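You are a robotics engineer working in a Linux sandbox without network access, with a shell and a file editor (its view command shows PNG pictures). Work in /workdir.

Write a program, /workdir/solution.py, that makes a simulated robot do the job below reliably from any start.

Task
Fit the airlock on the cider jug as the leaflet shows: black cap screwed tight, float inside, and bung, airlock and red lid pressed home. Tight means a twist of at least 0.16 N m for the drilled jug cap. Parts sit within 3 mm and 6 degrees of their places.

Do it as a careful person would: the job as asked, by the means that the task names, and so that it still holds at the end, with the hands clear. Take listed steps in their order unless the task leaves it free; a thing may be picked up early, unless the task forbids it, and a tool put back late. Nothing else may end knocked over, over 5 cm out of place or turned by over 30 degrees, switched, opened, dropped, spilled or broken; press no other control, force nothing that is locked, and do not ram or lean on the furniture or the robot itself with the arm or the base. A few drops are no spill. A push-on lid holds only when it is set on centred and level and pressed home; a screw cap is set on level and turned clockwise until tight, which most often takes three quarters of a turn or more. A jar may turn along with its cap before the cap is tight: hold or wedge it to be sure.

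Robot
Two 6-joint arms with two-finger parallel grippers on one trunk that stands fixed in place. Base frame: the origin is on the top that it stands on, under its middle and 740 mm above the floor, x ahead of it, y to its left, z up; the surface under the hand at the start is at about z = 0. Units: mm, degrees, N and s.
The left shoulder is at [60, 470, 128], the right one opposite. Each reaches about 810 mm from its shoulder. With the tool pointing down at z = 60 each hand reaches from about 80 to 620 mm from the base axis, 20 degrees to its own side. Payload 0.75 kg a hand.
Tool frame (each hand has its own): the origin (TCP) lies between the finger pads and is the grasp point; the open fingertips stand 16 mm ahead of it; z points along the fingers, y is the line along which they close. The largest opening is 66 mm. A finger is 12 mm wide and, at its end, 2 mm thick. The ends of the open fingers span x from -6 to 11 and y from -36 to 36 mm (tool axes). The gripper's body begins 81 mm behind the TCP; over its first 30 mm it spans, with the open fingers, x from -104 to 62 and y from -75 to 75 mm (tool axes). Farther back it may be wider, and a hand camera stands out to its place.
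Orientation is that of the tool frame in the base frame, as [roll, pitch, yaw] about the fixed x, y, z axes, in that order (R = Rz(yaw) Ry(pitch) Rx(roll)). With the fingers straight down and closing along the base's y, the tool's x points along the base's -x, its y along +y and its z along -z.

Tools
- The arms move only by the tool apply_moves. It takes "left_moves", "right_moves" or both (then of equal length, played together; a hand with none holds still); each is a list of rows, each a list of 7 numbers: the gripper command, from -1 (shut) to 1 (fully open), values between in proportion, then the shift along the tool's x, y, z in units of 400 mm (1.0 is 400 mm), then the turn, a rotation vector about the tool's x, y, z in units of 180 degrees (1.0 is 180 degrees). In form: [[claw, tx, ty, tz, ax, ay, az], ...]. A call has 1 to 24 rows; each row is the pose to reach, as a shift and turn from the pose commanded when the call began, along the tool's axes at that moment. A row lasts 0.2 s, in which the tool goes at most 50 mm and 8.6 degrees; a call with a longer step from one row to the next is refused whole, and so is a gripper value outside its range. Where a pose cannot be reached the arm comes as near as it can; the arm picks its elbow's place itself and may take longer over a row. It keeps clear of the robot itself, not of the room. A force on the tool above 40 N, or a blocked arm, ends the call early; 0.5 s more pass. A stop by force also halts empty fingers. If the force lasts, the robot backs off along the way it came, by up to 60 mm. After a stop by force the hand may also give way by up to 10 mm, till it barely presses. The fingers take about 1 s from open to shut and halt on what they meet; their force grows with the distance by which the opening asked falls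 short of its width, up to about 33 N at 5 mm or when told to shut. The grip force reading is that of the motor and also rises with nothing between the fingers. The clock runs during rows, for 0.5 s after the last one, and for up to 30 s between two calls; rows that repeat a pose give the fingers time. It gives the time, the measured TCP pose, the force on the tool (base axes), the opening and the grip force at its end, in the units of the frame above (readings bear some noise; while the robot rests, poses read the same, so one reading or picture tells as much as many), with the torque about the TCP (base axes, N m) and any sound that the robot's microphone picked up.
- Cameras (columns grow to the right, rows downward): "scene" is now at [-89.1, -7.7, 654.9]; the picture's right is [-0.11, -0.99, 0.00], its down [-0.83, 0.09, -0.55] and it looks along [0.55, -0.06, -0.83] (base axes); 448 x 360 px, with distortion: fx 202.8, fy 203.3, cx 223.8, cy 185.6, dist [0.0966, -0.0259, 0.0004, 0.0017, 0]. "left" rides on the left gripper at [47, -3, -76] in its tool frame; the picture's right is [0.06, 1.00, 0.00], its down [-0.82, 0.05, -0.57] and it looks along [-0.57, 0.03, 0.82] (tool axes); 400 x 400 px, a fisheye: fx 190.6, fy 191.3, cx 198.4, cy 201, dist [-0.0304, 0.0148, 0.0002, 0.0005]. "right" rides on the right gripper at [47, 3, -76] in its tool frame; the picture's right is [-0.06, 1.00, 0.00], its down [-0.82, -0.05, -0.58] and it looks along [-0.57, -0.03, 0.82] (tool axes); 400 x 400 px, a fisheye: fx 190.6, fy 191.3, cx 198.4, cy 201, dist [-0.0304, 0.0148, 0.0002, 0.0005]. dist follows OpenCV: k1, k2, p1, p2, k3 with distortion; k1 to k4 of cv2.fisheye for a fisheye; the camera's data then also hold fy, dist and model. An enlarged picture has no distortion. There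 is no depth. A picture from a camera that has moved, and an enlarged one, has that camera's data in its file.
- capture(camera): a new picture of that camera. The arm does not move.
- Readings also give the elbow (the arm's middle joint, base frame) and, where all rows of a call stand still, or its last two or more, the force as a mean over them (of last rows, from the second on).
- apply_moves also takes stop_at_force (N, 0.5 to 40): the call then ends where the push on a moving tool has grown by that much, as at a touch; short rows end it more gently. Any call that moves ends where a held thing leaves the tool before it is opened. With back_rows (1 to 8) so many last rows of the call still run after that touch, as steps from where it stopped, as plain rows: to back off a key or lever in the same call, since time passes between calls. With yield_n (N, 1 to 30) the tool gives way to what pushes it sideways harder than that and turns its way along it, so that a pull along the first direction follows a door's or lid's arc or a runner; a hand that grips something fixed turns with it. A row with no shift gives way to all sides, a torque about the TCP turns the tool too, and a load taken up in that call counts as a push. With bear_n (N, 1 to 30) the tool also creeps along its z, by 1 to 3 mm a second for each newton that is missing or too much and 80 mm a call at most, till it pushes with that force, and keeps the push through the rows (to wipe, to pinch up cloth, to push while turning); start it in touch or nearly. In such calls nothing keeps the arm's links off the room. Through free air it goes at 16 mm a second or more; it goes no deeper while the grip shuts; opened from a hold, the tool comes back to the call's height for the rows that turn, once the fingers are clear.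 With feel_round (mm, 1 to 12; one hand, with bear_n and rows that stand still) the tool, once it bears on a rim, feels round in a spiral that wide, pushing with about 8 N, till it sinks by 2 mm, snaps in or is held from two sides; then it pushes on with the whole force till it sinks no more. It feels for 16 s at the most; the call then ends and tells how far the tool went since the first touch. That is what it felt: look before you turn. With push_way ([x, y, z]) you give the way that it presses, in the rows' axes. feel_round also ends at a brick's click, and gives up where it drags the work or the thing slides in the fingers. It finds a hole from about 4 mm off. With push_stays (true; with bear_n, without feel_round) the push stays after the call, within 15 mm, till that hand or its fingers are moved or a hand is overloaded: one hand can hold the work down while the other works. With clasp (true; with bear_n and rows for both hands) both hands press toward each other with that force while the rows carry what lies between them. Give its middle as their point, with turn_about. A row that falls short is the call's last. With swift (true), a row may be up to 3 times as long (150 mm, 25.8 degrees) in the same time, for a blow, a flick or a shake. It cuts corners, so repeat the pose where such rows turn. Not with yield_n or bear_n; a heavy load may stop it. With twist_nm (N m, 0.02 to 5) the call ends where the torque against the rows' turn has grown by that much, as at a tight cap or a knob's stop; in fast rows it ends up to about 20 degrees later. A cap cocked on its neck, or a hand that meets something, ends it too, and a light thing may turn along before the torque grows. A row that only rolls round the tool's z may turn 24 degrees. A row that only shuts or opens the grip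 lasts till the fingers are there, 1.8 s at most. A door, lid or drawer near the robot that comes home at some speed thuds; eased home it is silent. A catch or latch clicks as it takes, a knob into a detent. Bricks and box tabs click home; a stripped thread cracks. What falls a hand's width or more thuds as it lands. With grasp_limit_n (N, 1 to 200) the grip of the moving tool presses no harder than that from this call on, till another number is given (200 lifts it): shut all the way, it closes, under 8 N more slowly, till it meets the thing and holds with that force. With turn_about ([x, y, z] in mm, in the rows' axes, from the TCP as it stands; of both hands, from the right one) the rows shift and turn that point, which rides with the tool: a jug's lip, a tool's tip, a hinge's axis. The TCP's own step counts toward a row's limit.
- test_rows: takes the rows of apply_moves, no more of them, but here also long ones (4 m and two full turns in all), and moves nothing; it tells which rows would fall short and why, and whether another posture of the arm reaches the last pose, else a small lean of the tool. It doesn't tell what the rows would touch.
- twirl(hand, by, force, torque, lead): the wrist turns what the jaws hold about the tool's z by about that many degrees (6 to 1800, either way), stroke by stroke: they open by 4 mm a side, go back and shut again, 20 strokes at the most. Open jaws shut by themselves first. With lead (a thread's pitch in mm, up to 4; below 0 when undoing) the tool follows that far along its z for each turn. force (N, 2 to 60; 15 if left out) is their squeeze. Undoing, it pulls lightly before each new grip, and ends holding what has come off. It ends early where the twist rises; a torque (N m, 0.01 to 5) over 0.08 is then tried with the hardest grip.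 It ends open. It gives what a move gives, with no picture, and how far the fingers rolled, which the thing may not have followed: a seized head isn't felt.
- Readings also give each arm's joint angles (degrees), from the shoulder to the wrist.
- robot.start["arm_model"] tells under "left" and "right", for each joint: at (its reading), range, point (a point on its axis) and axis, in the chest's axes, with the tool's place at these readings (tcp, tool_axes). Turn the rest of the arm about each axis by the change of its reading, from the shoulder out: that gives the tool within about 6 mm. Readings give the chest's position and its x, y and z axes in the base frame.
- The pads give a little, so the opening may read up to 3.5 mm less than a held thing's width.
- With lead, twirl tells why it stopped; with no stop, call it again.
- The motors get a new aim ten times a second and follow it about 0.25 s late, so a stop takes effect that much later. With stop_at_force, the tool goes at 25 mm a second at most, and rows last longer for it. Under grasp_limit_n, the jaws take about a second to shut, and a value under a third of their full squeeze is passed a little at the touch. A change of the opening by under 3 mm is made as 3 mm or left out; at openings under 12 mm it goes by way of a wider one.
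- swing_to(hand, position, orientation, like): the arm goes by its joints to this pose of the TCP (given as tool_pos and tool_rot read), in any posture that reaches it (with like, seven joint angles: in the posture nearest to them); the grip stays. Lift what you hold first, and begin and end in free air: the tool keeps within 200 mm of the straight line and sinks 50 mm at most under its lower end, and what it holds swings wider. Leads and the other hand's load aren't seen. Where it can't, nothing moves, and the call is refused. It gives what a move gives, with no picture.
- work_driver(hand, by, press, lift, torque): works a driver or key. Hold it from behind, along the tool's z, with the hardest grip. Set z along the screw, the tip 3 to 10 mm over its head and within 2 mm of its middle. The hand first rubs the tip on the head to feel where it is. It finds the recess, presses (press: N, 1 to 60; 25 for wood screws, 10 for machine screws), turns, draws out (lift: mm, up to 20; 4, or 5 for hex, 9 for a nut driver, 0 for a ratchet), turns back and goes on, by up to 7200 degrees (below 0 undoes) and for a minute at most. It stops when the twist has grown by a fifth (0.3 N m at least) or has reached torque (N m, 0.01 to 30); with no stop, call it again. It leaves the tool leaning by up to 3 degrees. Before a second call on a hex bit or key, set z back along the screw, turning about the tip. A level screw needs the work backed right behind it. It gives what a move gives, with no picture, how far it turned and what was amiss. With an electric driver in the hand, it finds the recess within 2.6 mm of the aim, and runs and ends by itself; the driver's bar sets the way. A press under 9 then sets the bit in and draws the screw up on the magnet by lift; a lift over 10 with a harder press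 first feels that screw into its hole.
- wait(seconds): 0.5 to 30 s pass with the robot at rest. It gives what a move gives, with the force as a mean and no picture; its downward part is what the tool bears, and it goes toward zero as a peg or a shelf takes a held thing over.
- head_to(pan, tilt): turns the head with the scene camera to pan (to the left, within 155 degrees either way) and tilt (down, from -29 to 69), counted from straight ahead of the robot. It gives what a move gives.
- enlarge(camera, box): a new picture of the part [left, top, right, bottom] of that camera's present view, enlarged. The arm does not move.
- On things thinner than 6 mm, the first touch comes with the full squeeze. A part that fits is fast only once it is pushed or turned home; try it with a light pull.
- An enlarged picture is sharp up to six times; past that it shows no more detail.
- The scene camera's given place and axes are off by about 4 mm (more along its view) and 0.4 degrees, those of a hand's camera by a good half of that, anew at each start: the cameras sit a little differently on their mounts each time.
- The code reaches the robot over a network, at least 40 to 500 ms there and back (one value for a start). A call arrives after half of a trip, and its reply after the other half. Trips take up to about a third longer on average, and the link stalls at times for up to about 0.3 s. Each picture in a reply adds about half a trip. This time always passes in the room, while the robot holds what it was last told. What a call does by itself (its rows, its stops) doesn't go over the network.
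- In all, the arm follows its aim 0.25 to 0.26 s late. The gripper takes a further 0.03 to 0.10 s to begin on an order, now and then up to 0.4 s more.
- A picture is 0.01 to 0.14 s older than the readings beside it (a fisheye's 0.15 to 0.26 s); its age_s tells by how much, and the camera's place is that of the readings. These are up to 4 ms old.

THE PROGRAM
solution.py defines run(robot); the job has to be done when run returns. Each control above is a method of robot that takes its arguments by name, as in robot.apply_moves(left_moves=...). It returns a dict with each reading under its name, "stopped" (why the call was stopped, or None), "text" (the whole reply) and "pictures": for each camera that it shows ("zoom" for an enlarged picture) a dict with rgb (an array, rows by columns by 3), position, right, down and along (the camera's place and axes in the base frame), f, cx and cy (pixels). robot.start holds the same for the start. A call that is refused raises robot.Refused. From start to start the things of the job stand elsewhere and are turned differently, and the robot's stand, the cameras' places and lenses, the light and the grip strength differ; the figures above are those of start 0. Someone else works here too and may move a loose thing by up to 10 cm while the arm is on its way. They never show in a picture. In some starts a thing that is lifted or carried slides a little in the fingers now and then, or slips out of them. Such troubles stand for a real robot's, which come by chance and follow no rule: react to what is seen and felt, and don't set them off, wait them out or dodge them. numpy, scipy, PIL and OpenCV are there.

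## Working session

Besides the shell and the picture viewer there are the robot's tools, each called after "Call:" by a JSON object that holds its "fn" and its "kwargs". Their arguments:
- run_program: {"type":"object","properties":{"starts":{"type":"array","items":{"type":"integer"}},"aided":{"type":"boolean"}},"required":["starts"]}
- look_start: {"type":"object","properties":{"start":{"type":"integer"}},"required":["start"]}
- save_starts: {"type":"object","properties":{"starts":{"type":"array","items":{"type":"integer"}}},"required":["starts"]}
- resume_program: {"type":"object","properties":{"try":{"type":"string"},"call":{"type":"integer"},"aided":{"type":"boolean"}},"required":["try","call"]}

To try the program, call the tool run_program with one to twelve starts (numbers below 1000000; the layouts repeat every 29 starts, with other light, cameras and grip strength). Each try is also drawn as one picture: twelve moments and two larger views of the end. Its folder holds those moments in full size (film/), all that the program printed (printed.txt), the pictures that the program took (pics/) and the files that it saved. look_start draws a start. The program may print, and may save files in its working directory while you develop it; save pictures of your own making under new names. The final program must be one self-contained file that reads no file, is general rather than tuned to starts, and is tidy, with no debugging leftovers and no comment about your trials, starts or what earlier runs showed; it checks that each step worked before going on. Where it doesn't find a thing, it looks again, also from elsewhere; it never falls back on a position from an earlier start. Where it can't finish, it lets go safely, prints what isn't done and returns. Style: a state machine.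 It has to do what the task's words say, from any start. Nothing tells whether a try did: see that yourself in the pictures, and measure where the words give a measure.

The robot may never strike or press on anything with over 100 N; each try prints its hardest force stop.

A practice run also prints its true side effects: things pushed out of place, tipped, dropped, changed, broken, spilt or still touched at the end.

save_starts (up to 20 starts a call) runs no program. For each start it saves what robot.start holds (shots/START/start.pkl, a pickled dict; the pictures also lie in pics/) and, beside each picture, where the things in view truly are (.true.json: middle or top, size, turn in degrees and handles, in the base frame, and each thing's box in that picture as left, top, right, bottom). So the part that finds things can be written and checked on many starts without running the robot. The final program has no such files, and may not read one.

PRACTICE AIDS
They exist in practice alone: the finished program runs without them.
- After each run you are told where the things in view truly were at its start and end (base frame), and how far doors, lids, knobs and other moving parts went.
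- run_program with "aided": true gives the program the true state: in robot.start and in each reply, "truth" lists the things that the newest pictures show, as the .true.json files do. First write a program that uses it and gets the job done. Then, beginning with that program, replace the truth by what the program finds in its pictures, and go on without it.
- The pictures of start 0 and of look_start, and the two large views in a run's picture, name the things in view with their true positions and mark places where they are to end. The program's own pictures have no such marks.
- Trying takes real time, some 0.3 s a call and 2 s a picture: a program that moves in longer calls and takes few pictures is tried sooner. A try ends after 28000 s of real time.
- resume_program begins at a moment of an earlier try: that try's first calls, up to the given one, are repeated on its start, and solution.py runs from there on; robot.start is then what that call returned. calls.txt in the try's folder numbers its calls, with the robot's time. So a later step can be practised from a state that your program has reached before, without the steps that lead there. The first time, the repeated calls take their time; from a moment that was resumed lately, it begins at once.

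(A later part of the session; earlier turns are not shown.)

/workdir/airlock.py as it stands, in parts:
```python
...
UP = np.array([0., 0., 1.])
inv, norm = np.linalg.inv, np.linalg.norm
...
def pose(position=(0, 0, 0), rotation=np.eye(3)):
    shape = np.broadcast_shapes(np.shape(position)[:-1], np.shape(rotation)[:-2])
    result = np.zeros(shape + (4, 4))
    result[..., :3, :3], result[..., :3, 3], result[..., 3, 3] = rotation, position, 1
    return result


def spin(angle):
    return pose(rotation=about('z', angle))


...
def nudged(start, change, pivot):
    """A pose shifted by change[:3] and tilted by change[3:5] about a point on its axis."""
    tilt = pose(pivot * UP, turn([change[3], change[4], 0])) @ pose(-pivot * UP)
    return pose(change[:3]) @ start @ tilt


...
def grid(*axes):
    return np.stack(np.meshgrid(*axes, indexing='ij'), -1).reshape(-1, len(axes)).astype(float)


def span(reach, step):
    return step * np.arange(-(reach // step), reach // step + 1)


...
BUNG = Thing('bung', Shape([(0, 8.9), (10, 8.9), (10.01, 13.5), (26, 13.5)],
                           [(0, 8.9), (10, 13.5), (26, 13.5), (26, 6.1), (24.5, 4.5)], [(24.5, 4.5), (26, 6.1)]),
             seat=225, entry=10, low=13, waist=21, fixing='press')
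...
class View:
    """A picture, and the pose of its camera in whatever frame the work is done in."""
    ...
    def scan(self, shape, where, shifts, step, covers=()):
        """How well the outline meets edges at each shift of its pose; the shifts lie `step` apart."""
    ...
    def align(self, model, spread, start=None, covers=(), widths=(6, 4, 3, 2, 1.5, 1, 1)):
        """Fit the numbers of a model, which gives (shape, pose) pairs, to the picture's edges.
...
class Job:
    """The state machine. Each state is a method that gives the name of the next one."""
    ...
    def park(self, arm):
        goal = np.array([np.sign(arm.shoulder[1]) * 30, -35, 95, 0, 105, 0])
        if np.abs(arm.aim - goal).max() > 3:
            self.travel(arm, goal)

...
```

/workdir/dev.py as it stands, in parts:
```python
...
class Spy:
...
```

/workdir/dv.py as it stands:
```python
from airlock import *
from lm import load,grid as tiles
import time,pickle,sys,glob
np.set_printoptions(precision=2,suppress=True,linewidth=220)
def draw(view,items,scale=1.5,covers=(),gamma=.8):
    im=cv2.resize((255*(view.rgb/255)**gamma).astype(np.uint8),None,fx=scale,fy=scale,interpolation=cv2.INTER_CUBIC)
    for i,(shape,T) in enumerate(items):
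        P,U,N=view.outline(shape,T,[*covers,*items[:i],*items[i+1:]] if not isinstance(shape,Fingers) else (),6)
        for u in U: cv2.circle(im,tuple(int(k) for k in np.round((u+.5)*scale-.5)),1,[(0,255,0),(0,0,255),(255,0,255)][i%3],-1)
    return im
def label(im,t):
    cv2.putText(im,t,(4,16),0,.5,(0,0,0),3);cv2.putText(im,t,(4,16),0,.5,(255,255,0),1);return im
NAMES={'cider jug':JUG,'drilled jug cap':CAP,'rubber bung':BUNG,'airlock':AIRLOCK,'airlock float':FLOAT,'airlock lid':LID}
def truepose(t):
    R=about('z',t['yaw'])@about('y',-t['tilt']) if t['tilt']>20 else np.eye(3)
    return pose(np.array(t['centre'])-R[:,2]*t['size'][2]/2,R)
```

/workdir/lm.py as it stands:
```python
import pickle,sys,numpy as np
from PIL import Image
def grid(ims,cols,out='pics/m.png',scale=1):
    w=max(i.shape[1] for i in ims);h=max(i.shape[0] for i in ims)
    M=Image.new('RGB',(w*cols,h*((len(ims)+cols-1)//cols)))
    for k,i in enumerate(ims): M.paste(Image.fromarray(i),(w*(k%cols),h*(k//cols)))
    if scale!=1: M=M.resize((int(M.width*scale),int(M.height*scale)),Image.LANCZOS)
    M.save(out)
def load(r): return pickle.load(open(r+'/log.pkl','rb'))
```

Call:
{"fn": "resume_program", "kwargs": {"try": "013_start25", "call": 121, "aided": true}}

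```text
start 25: the program ran to its end; ended at 202 s after 42 calls; force stops 0; side effects: al bung is still touched; picture: runs/014_start25/film.png
truly, at the start (base frame, mm): cider jug middle [246.0, 326.0, 116.0], turned 127.0 degrees; airlock float middle [47.0, -95.0, 18.0], turned 84.0 degrees; drilled jug cap middle [200.0, 142.0, 8.0], turned -102.0 degrees; rubber bung middle [321.0, 36.0, 13.0], turned 63.0 degrees; airlock middle [277.0, -355.0, 18.0], turned -80.0 degrees; airlock lid middle [114.0, -299.0, 7.0], turned -121.0 degrees; leaflet middle [557.0, 361.0, 133.0], turned -91.0 degrees; scrumpy bottle middle [590.0, -500.0, 125.0], turned -76.0 degrees; scrumpy bottle middle [570.0, -600.0, 125.0], turned -101.0 degrees
truly, at the end (base frame, mm): cider jug middle [246.0, 327.0, 116.0], turned 113.0 degrees; airlock float middle [47.0, -95.0, 18.0], turned 84.0 degrees; drilled jug cap middle [246.0, 327.0, 227.0], turned -155.0 degrees; rubber bung middle [248.0, 328.0, 309.0], turned -9.0 degrees; airlock middle [277.0, -355.0, 18.0], turned -80.0 degrees; airlock lid middle [114.0, -299.0, 7.0], turned -121.0 degrees; leaflet middle [557.0, 361.0, 133.0], turned -91.0 degrees; scrumpy bottle middle [570.0, -600.0, 125.0], turned -101.0 degrees
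   fit#0 bung q=0.86 shift [ 0.1 -0.5 -0.4] tilt [ 0.1  0.2 -0. ]
   fit#1 bung q=0.80 shift [ 0.1  1.6 -0.5] tilt [ 0.2 -0.1 -0. ]
5 165.4 25.2 5.6
5 up 167.0 25.2 5.1
10 168.5 24.5 7.9
15 170.1 22.8 15.2
22 171.6 22.2 17.9
200 173.2 20.5 28.1
waited 185.9 20.5 27.8
8 again 187.5 24.2 8.2
200 189.0 20.0 31.2
h100 192.8 20.0 31.6
h70 194.3 20.0 31.5
h50 195.7 20.0 31.1
h40 196.8 20.0 31.4
h30 198.0 20.0 31.3
h20 199.6 25.5 33.4
h70 again 201.4 25.8 33.1
```

```bash
cd /workdir; python3 - <<'E'
from dv import *
P=pickle.load(open('runs/014_start25/bung.pkl','rb'));ims=[]
for tag,pic,cam,guess,gap in P:
    v=View(pic,cam);s=min(1,(gap+1.3)/27)
    # y of the frame along the closing direction
    right=cam[:3,0];a=np.degrees(np.arctan2(*(guess[:3,:3].T@right)[[0,1]]*[-1,1]));G=guess@spin(a)
    def model(x): return [(BUNG.shape,nudged(G,x,13)@pose(13*UP)@np.diag([1+x[5]/27,s+x[6]/27,1+x[7]/27,1])@pose(-13*UP))]
    sh=grid(*[span(5,1)]*3);st=sh[v.scan(BUNG.shape,model(np.zeros(8))[0][1],sh,1.).argmax()]
    x,q=v.align(model,[3,3,3,4,4,3,3,3],[*st,0,0,0,0,0])
    print(f'{tag:10s} gap {gap} q {q[0]:.2f}',(inv(cam)@model(x)[0][1])[:3,3].round(1),x[3:5].round(1),'size',(27+x[5]).round(1),(27*s+x[6]).round(1),(26+x[7]*26/27).round(1))
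    ims.append(label(draw(v,model(x),.9,gamma=.6),tag))
tiles(ims,5)
E
```

```text
5          gap 25.2 q 0.83 [  0.2 -33.8  98.8] [ 0.7 -0.3] size 26.9 25.8 26.4
5 up       gap 25.2 q 0.72 [  0.1 -33.3  99.2] [ 0.6 -0.9] size 26.3 25.9 26.0
10         gap 24.5 q 0.74 [  0.1 -33.3  99.2] [ 0.7 -0.9] size 26.3 25.4 26.0
15         gap 22.8 q 0.75 [  0.1 -33.3  99.2] [ 0.6 -1.1] size 26.1 23.9 26.0
22         gap 22.2 q 0.76 [  0.1 -33.2  99. ] [ 0.6 -0.8] size 26.5 23.4 25.9
200        gap 20.5 q 0.76 [  0.1 -33.2  99. ] [ 0.5 -0.8] size 26.5 22.0 25.9
waited     gap 20.5 q 0.77 [  0.1 -33.2  99. ] [ 0.4 -0.9] size 26.3 22.0 25.9
8 again    gap 24.2 q 0.73 [  0.1 -33.2  99.1] [ 0.6 -0.7] size 26.5 25.1 25.9
200        gap 20.0 q 0.78 [ -0.  -33.3  99.1] [ 0.2 -1. ] size 26.2 21.5 25.9
h100       gap 20.0 q 0.77 [  0.  -33.8  98.6] [ 0.2 -0.3] size 26.8 21.5 26.3
h70        gap 20.0 q 0.73 [  0.  -33.1  98.7] [ 0.2 -0.1] size 27.1 21.6 25.6
h50        gap 20.0 q 0.75 [  0.  -33.1  98.6] [ 0.2 -0. ] size 27.2 21.6 25.6
h40        gap 20.0 q 0.75 [  0.  -33.1  98.6] [ 0.2 -0.1] size 27.1 21.6 25.6
h30        gap 20.0 q 0.73 [  0.  -33.1  98.6] [0.3 0. ] size 27.2 21.6 25.6
h20        gap 25.5 q 0.77 [  0.  -33.3  98.6] [ 0.4 -0.2] size 27.0 27.2 25.8
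h70 again  gap 25.8 q 0.74 [  0.  -33.2  98.8] [ 0.4 -0.3] size 26.7 27.3 25.7
```

View /workdir/pics/m.png

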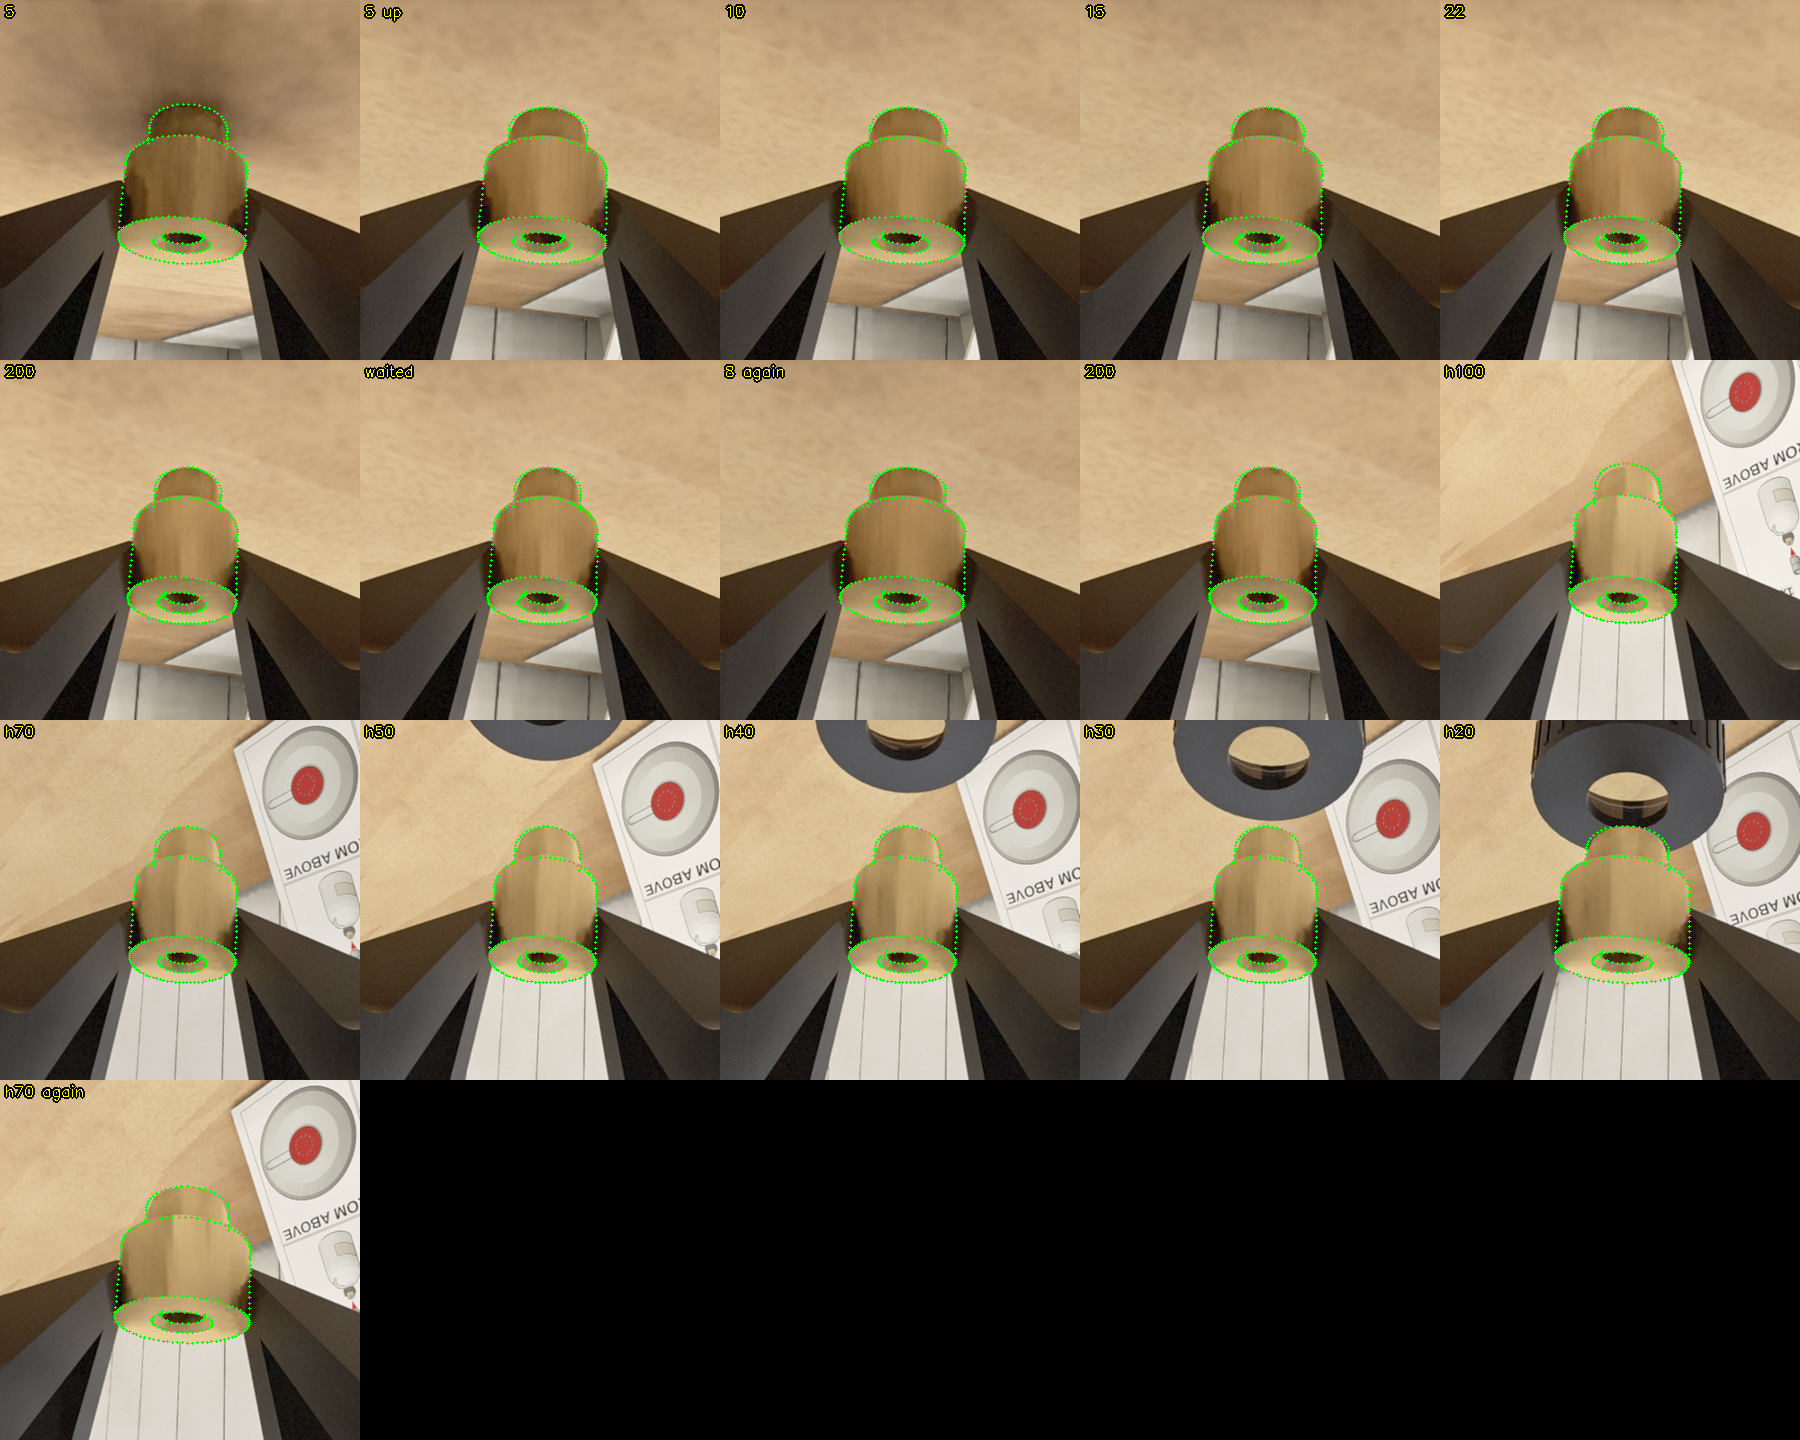

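```bash
cd /workdir; python3 - <<'E'
from dv import *
ims=[]
for r in ('013_start1','013_start3'):
    P,T=pickle.load(open(f'runs/{r}/tiles.pkl','rb'))
    print([(p['rgb'].shape,round(p['f'])) for p in P],{k:v for k,v in P[1].items() if k!='rgb'})
    ims+=[P[0]['rgb'],P[1]['rgb'],P[3]['rgb'],P[5]['rgb'],P[0]['rgb']*0,P[2]['rgb'],P[4]['rgb'],P[6]['rgb']]
tiles(ims,4)
E
```

```text
[((360, 448, 3), 181), ((358, 448, 3), 668), ((358, 448, 3), 670), ((358, 448, 3), 662), ((358, 448, 3), 662), ((358, 448, 3), 669), ((358, 448, 3), 671)] {'position': array([-88.3,  -0.1, 655.2]), 'right': array([-0., -1.,  0.]), 'down': array([-0.83,  0.  , -0.56]), 'along': array([ 0.56, -0.  , -0.83]), 'f': 668.2, 'cx': 575.3, 'cy': 342.2, 'age_s': 0.082}
[((360, 448, 3), 185), ((358, 448, 3), 680), ((358, 448, 3), 682), ((358, 448, 3), 674), ((358, 448, 3), 674), ((358, 448, 3), 680), ((358, 448, 3), 683)] {'position': array([-88.1,  -0.1, 655.4]), 'right': array([-0., -1.,  0.]), 'down': array([-0.83,  0.  , -0.56]), 'along': array([ 0.56, -0.  , -0.83]), 'f': 679.8, 'cx': 575.4, 'cy': 342.3, 'age_s': 0.09}
```

View /workdir/pics/m.png

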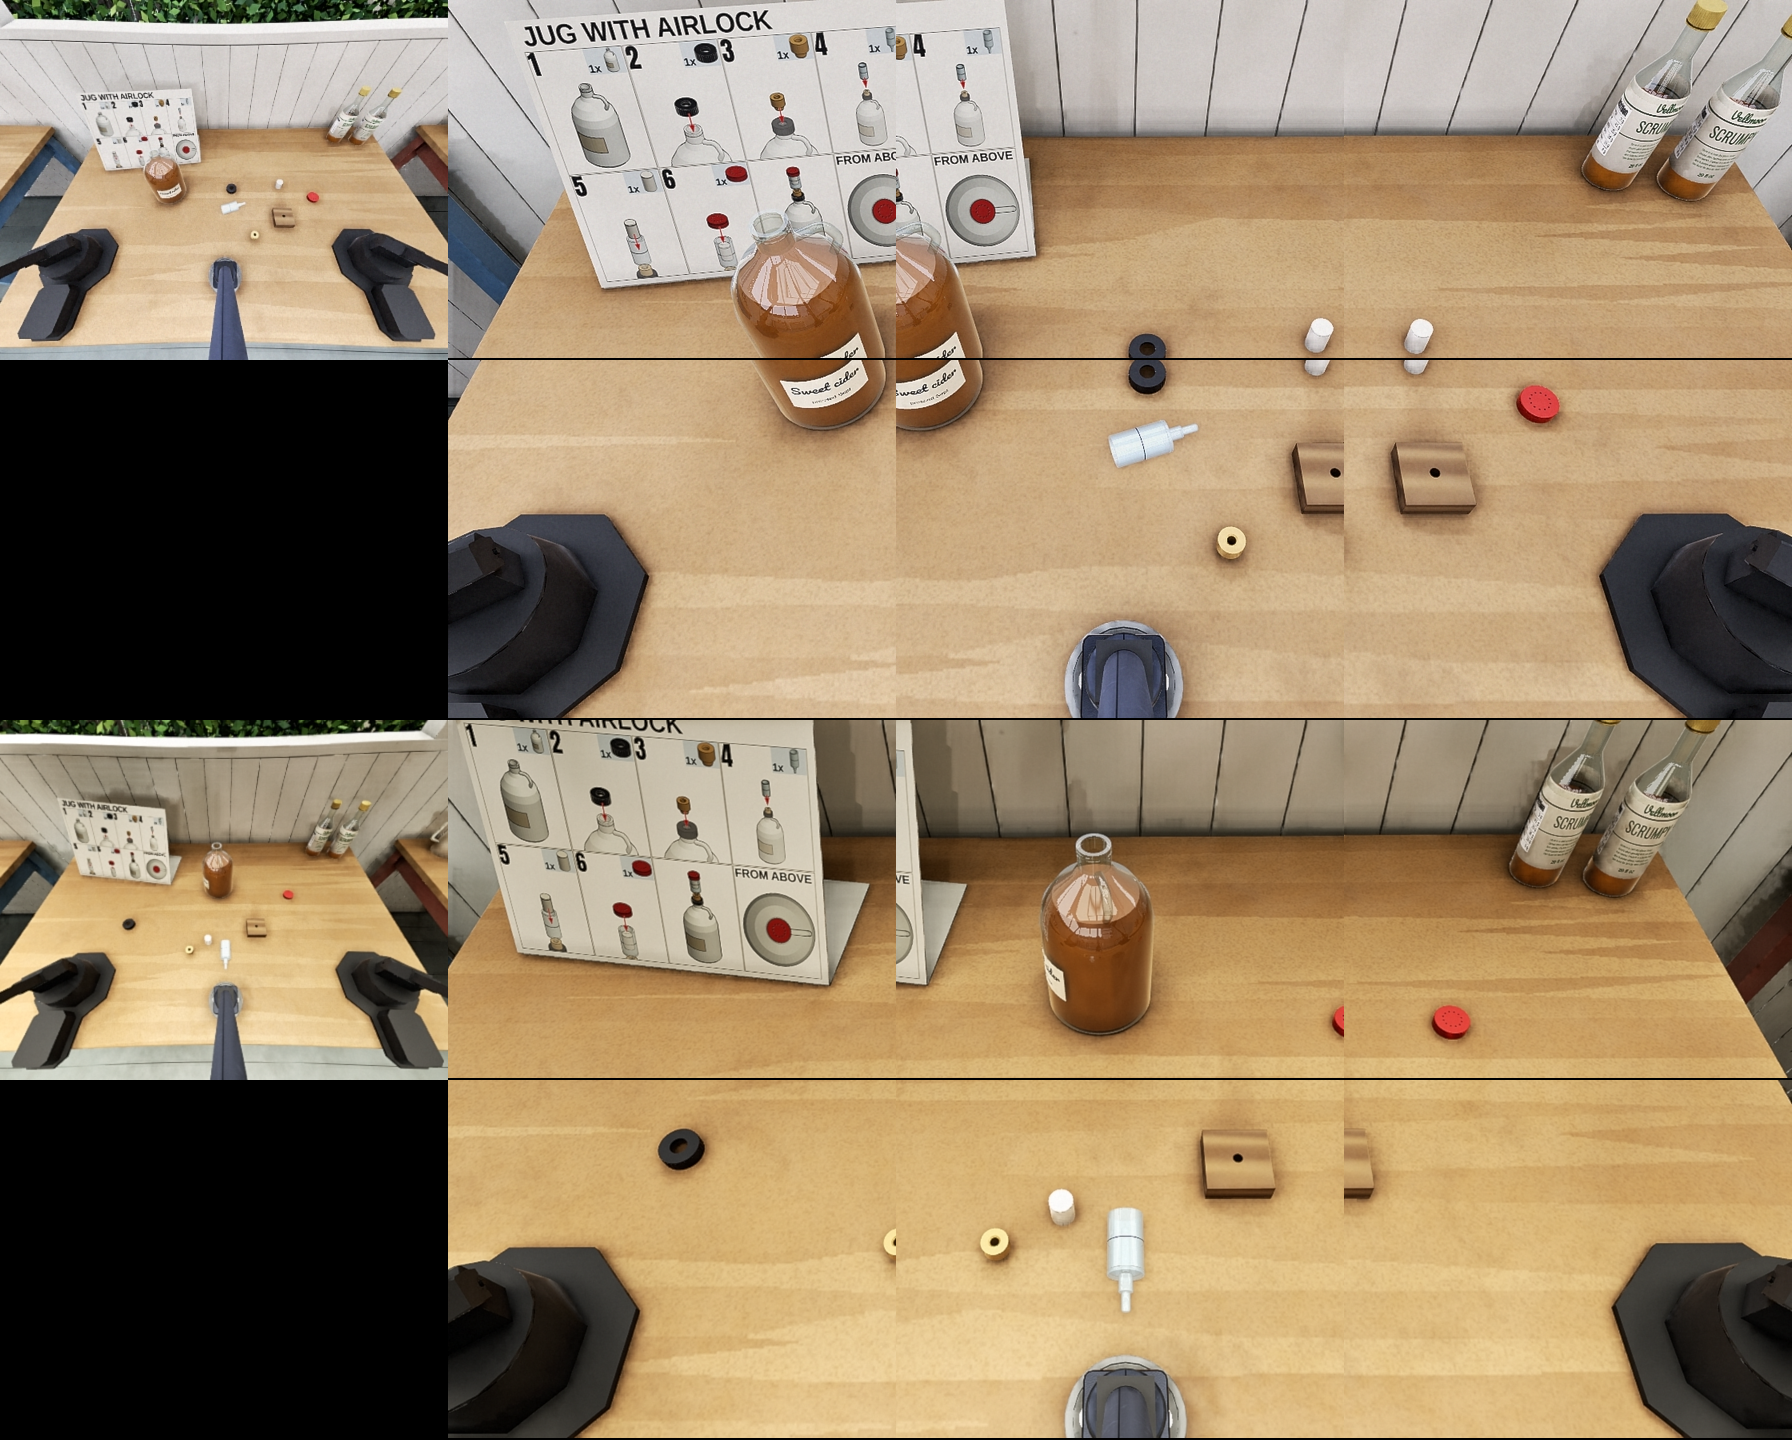

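```bash
cd /workdir; cat > solution.py <<'E'
import sys; sys.path.insert(0,'/workdir')
from dev import *
def run(robot):
    job=Job(Spy(robot))
    for a in job.arms: job.park(a)
    job.robot.head_to(pan=0,tilt=56)
    P=[job.robot.capture(camera='scene')['pictures']['scene']]
    for x in (24,154,284):
        for y in (92,196): P.append(job.robot.enlarge(camera='scene',box=[x,y,x+140,y+112])['pictures']['zoom'])
    pickle.dump((P,dict(job.robot.truth)),open('tiles.pkl','wb'))
E
cp solution.py exp_tiles.py
```

```text
(no output)
```

Call:
{"fn": "run_program", "kwargs": {"starts": [116,117,118,119,120,121,122,123,124,125,126,127], "aided": true}}

```text
start 116: the program ran to its end; ended at 13 s after 12 calls; force stops 0; side effects: none; picture: runs/015_start116/film.png
truly, at the start (base frame, mm): cider jug middle [387.0, 188.0, 116.0], turned 100.0 degrees; airlock float middle [357.0, -224.0, 18.0], turned 42.0 degrees; drilled jug cap middle [92.0, 63.0, 8.0], turned -71.0 degrees; rubber bung middle [268.0, 137.0, 13.0], turned -5.0 degrees; airlock middle [158.0, -282.0, 18.0], turned 76.0 degrees; airlock lid middle [167.0, 106.0, 7.0], turned 0.0 degrees; airlock block middle [200.0, -120.0, 13.0], turned -90.0 degrees
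truly, at the end (base frame, mm): cider jug middle [387.0, 188.0, 116.0], turned 100.0 degrees; airlock float middle [357.0, -224.0, 18.0], turned 42.0 degrees; drilled jug cap middle [92.0, 63.0, 8.0], turned -71.0 degrees; rubber bung middle [268.0, 137.0, 13.0], turned -5.0 degrees; airlock middle [158.0, -282.0, 18.0], turned 76.0 degrees; airlock lid middle [167.0, 106.0, 7.0], turned 0.0 degrees

start 117: the program ran to its end; ended at 8 s after 12 calls; force stops 0; side effects: none; picture: runs/015_start117/film.png
truly, at the start (base frame, mm): cider jug middle [323.0, 226.0, 116.0], turned -66.0 degrees; airlock float middle [349.0, -230.0, 18.0], turned 119.0 degrees; drilled jug cap middle [332.0, -29.0, 8.0], turned -14.0 degrees; rubber bung middle [129.0, -106.0, 13.0], turned -95.0 degrees; airlock middle [243.0, -36.0, 18.0], turned -72.0 degrees; airlock lid middle [293.0, -358.0, 7.0], turned -168.0 degrees; leaflet middle [554.0, 332.0, 133.0], turned -83.0 degrees; airlock block middle [200.0, -220.0, 13.0], turned -90.0 degrees; scrumpy bottle middle [640.0, -550.0, 125.0], turned -76.0 degrees; scrumpy bottle middle [620.0, -650.0, 125.0], turned -101.0 degrees
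truly, at the end (base frame, mm): cider jug middle [323.0, 226.0, 116.0], turned -66.0 degrees; airlock float middle [349.0, -230.0, 18.0], turned 119.0 degrees; drilled jug cap middle [332.0, -29.0, 8.0], turned -14.0 degrees; rubber bung middle [129.0, -106.0, 13.0], turned -95.0 degrees; airlock middle [243.0, -36.0, 18.0], turned -72.0 degrees; airlock lid middle [293.0, -358.0, 7.0], turned -168.0 degrees

start 118: the program ran to its end; ended at 14 s after 12 calls; force stops 0; side effects: none; picture: runs/015_start118/film.png
truly, at the start (base frame, mm): cider jug middle [227.0, 29.0, 116.0], turned -30.0 degrees; airlock float middle [383.0, -295.0, 18.0], turned 93.0 degrees; drilled jug cap middle [313.0, 171.0, 8.0], turned -130.0 degrees; rubber bung middle [242.0, 161.0, 13.0], turned -126.0 degrees; airlock middle [391.0, -50.0, 18.0], turned 152.0 degrees; airlock lid middle [344.0, -128.0, 7.0], turned 171.0 degrees; airlock block middle [250.0, -170.0, 13.0], turned -90.0 degrees; leaflet middle [583.0, 253.0, 133.0], turned -88.0 degrees
truly, at the end (base frame, mm): cider jug middle [227.0, 29.0, 116.0], turned -30.0 degrees; airlock float middle [383.0, -295.0, 18.0], turned 93.0 degrees; drilled jug cap middle [313.0, 171.0, 8.0], turned -130.0 degrees; rubber bung middle [242.0, 161.0, 13.0], turned -126.0 degrees; airlock middle [391.0, -50.0, 18.0], turned 152.0 degrees; airlock lid middle [344.0, -128.0, 7.0], turned 171.0 degrees

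start 119: the program ran to its end; ended at 8 s after 12 calls; force stops 0; side effects: none; picture: runs/015_start119/film.png
truly, at the start (base frame, mm): cider jug middle [460.0, 28.0, 116.0], turned -165.0 degrees; airlock float middle [198.0, 63.0, 18.0], turned -62.0 degrees; drilled jug cap middle [272.0, 374.0, 8.0], turned -114.0 degrees; rubber bung middle [160.0, 127.0, 13.0], turned 56.0 degrees; airlock middle [142.0, -1.0, 18.0], turned 180.0 degrees; airlock lid middle [415.0, -277.0, 7.0], turned -111.0 degrees; leaflet middle [603.0, 442.0, 133.0], turned -98.0 degrees; scrumpy bottle middle [670.0, -550.0, 125.0], turned -101.0 degrees
truly, at the end (base frame, mm): cider jug middle [460.0, 28.0, 116.0], turned -165.0 degrees; airlock float middle [198.0, 63.0, 18.0], turned -62.0 degrees; drilled jug cap middle [272.0, 374.0, 8.0], turned -114.0 degrees; rubber bung middle [160.0, 127.0, 13.0], turned 56.0 degrees; airlock middle [142.0, -1.0, 18.0], turned 180.0 degrees; airlock lid middle [415.0, -277.0, 7.0], turned -111.0 degrees

start 120: the program ran to its end; ended at 17 s after 12 calls; force stops 0; side effects: none; picture: runs/015_start120/film.png
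truly, at the start (base frame, mm): cider jug middle [441.0, -160.0, 116.0], turned -167.0 degrees; airlock float middle [219.0, -400.0, 18.0], turned 158.0 degrees; drilled jug cap middle [433.0, 55.0, 8.0], turned 30.0 degrees; rubber bung middle [182.0, 294.0, 13.0], turned 81.0 degrees; airlock middle [249.0, 6.0, 18.0], turned -149.0 degrees; airlock lid middle [344.0, -305.0, 7.0], turned -74.0 degrees; airlock block middle [250.0, -170.0, 13.0], turned -90.0 degrees
truly, at the end (base frame, mm): cider jug middle [441.0, -160.0, 116.0], turned -167.0 degrees; airlock float middle [219.0, -400.0, 18.0], turned 158.0 degrees; drilled jug cap middle [433.0, 55.0, 8.0], turned 30.0 degrees; rubber bung middle [182.0, 294.0, 13.0], turned 81.0 degrees; airlock middle [249.0, 6.0, 18.0], turned -149.0 degrees; airlock lid middle [344.0, -305.0, 7.0], turned -74.0 degrees

start 121: the program ran to its end; ended at 10 s after 12 calls; force stops 0; side effects: none; picture: runs/015_start121/film.png
truly, at the start (base frame, mm): cider jug middle [330.0, -114.0, 116.0], turned -161.0 degrees; airlock float middle [386.0, -265.0, 18.0], turned 150.0 degrees; drilled jug cap middle [301.0, 79.0, 8.0], turned -154.0 degrees; rubber bung middle [447.0, 92.0, 13.0], turned -125.0 degrees; airlock middle [334.0, -287.0, 18.0], turned 87.0 degrees; airlock lid middle [457.0, -298.0, 7.0], turned -6.0 degrees; airlock block middle [250.0, -270.0, 13.0], turned -90.0 degrees; leaflet middle [647.0, 232.0, 133.0], turned -91.0 degrees; scrumpy bottle middle [690.0, -600.0, 125.0], turned -76.0 degrees
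truly, at the end (base frame, mm): cider jug middle [330.0, -114.0, 116.0], turned -161.0 degrees; airlock float middle [386.0, -265.0, 18.0], turned 150.0 degrees; drilled jug cap middle [301.0, 79.0, 8.0], turned -154.0 degrees; rubber bung middle [447.0, 92.0, 13.0], turned -125.0 degrees; airlock middle [334.0, -287.0, 18.0], turned 87.0 degrees; airlock lid middle [457.0, -298.0, 7.0], turned -6.0 degrees

start 122: the program ran to its end; ended at 11 s after 12 calls; force stops 0; side effects: none; picture: runs/015_start122/film.png
truly, at the start (base frame, mm): cider jug middle [359.0, 108.0, 116.0], turned -147.0 degrees; airlock float middle [163.0, 33.0, 18.0], turned 67.0 degrees; drilled jug cap middle [271.0, 317.0, 8.0], turned -45.0 degrees; rubber bung middle [336.0, 401.0, 13.0], turned -17.0 degrees; airlock middle [92.0, -250.0, 18.0], turned -145.0 degrees; airlock lid middle [357.0, -51.0, 7.0], turned -104.0 degrees; airlock block middle [250.0, -120.0, 13.0], turned -90.0 degrees; scrumpy bottle middle [670.0, -550.0, 125.0], turned -101.0 degrees; leaflet middle [607.0, 446.0, 133.0], turned -100.0 degrees
truly, at the end (base frame, mm): cider jug middle [359.0, 108.0, 116.0], turned -147.0 degrees; airlock float middle [163.0, 33.0, 18.0], turned 67.0 degrees; drilled jug cap middle [271.0, 317.0, 8.0], turned -45.0 degrees; rubber bung middle [336.0, 401.0, 13.0], turned -17.0 degrees; airlock middle [92.0, -250.0, 18.0], turned -145.0 degrees; airlock lid middle [357.0, -51.0, 7.0], turned -104.0 degrees

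start 123: the program ran to its end; ended at 14 s after 12 calls; force stops 0; side effects: none; picture: runs/015_start123/film.png
truly, at the start (base frame, mm): cider jug middle [363.0, 101.0, 116.0], turned -25.0 degrees; airlock float middle [240.0, 97.0, 18.0], turned -143.0 degrees; drilled jug cap middle [186.0, 290.0, 8.0], turned 66.0 degrees; rubber bung middle [106.0, 289.0, 13.0], turned -78.0 degrees; airlock middle [146.0, 138.0, 18.0], turned -121.0 degrees; airlock lid middle [144.0, 7.0, 7.0], turned 67.0 degrees; leaflet middle [549.0, 419.0, 133.0], turned -88.0 degrees; scrumpy bottle middle [670.0, -500.0, 125.0], turned -101.0 degrees
truly, at the end (base frame, mm): cider jug middle [363.0, 101.0, 116.0], turned -25.0 degrees; airlock float middle [240.0, 97.0, 18.0], turned -143.0 degrees; drilled jug cap middle [186.0, 290.0, 8.0], turned 66.0 degrees; rubber bung middle [106.0, 289.0, 13.0], turned -78.0 degrees; airlock middle [146.0, 138.0, 18.0], turned -121.0 degrees; airlock lid middle [144.0, 7.0, 7.0], turned 67.0 degrees; leaflet middle [549.0, 419.0, 133.0], turned -88.0 degrees

start 124: the program ran to its end; ended at 13 s after 12 calls; force stops 0; side effects: none; picture: runs/015_start124/film.png
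truly, at the start (base frame, mm): cider jug middle [356.0, -164.0, 116.0], turned 41.0 degrees; airlock float middle [127.0, -96.0, 18.0], turned 36.0 degrees; drilled jug cap middle [262.0, 139.0, 8.0], turned -102.0 degrees; rubber bung middle [84.0, 174.0, 13.0], turned 103.0 degrees; airlock middle [168.0, 50.0, 18.0], turned -134.0 degrees; airlock lid middle [90.0, -228.0, 7.0], turned -50.0 degrees; airlock block middle [200.0, -70.0, 13.0], turned -90.0 degrees
truly, at the end (base frame, mm): cider jug middle [356.0, -164.0, 116.0], turned 41.0 degrees; airlock float middle [127.0, -96.0, 18.0], turned 36.0 degrees; drilled jug cap middle [262.0, 139.0, 8.0], turned -102.0 degrees; rubber bung middle [84.0, 174.0, 13.0], turned 103.0 degrees; airlock middle [168.0, 50.0, 18.0], turned -134.0 degrees; airlock lid middle [90.0, -228.0, 7.0], turned -50.0 degrees

start 125: the program ran to its end; ended at 11 s after 12 calls; force stops 0; side effects: none; picture: runs/015_start125/film.png
truly, at the start (base frame, mm): cider jug middle [296.0, 18.0, 116.0], turned 78.0 degrees; airlock float middle [257.0, -94.0, 18.0], turned -145.0 degrees; drilled jug cap middle [273.0, 351.0, 8.0], turned 158.0 degrees; rubber bung middle [303.0, 128.0, 13.0], turned 57.0 degrees; airlock middle [185.0, -335.0, 18.0], turned -117.0 degrees; airlock lid middle [78.0, -69.0, 7.0], turned -7.0 degrees; airlock block middle [200.0, -170.0, 13.0], turned -90.0 degrees; leaflet middle [567.0, 221.0, 133.0], turned -79.0 degrees
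truly, at the end (base frame, mm): cider jug middle [296.0, 18.0, 116.0], turned 78.0 degrees; airlock float middle [257.0, -94.0, 18.0], turned -145.0 degrees; drilled jug cap middle [273.0, 351.0, 8.0], turned 158.0 degrees; rubber bung middle [303.0, 128.0, 13.0], turned 57.0 degrees; airlock middle [185.0, -335.0, 18.0], turned -117.0 degrees; airlock lid middle [78.0, -69.0, 7.0], turned -7.0 degrees

start 126: the program ran to its end; ended at 14 s after 12 calls; force stops 0; side effects: none; picture: runs/015_start126/film.png
truly, at the start (base frame, mm): cider jug middle [319.0, 154.0, 116.0], turned 67.0 degrees; airlock float middle [105.0, -284.0, 18.0], turned 46.0 degrees; drilled jug cap middle [125.0, 127.0, 8.0], turned 148.0 degrees; rubber bung middle [107.0, -43.0, 13.0], turned 19.0 degrees; airlock middle [492.0, -299.0, 18.0], turned 58.0 degrees; airlock lid middle [309.0, -138.0, 7.0], turned 60.0 degrees; airlock block middle [250.0, -270.0, 13.0], turned -90.0 degrees; leaflet middle [582.0, 69.0, 133.0], turned -83.0 degrees
truly, at the end (base frame, mm): cider jug middle [319.0, 154.0, 116.0], turned 67.0 degrees; airlock float middle [105.0, -284.0, 18.0], turned 46.0 degrees; drilled jug cap middle [125.0, 127.0, 8.0], turned 148.0 degrees; rubber bung middle [107.0, -43.0, 13.0], turned 19.0 degrees; airlock middle [492.0, -299.0, 18.0], turned 58.0 degrees; airlock lid middle [309.0, -138.0, 7.0], turned 60.0 degrees

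start 127: the program ran to its end; ended at 15 s after 12 calls; force stops 0; side effects: none; picture: runs/015_start127/film.png
truly, at the start (base frame, mm): cider jug middle [430.0, 54.0, 116.0], turned -19.0 degrees; airlock float middle [318.0, -68.0, 18.0], turned 141.0 degrees; drilled jug cap middle [199.0, -136.0, 8.0], turned -67.0 degrees; rubber bung middle [60.0, 140.0, 13.0], turned -144.0 degrees; airlock middle [159.0, 8.0, 18.0], turned 37.0 degrees; airlock lid middle [277.0, -328.0, 7.0], turned -97.0 degrees; airlock block middle [250.0, -220.0, 13.0], turned -90.0 degrees; leaflet middle [630.0, 199.0, 133.0], turned -90.0 degrees
truly, at the end (base frame, mm): cider jug middle [430.0, 54.0, 116.0], turned -19.0 degrees; airlock float middle [318.0, -68.0, 18.0], turned 141.0 degrees; drilled jug cap middle [199.0, -136.0, 8.0], turned -67.0 degrees; rubber bung middle [60.0, 140.0, 13.0], turned -144.0 degrees; airlock middle [159.0, 8.0, 18.0], turned 37.0 degrees; airlock lid middle [277.0, -328.0, 7.0], turned -97.0 degrees
```

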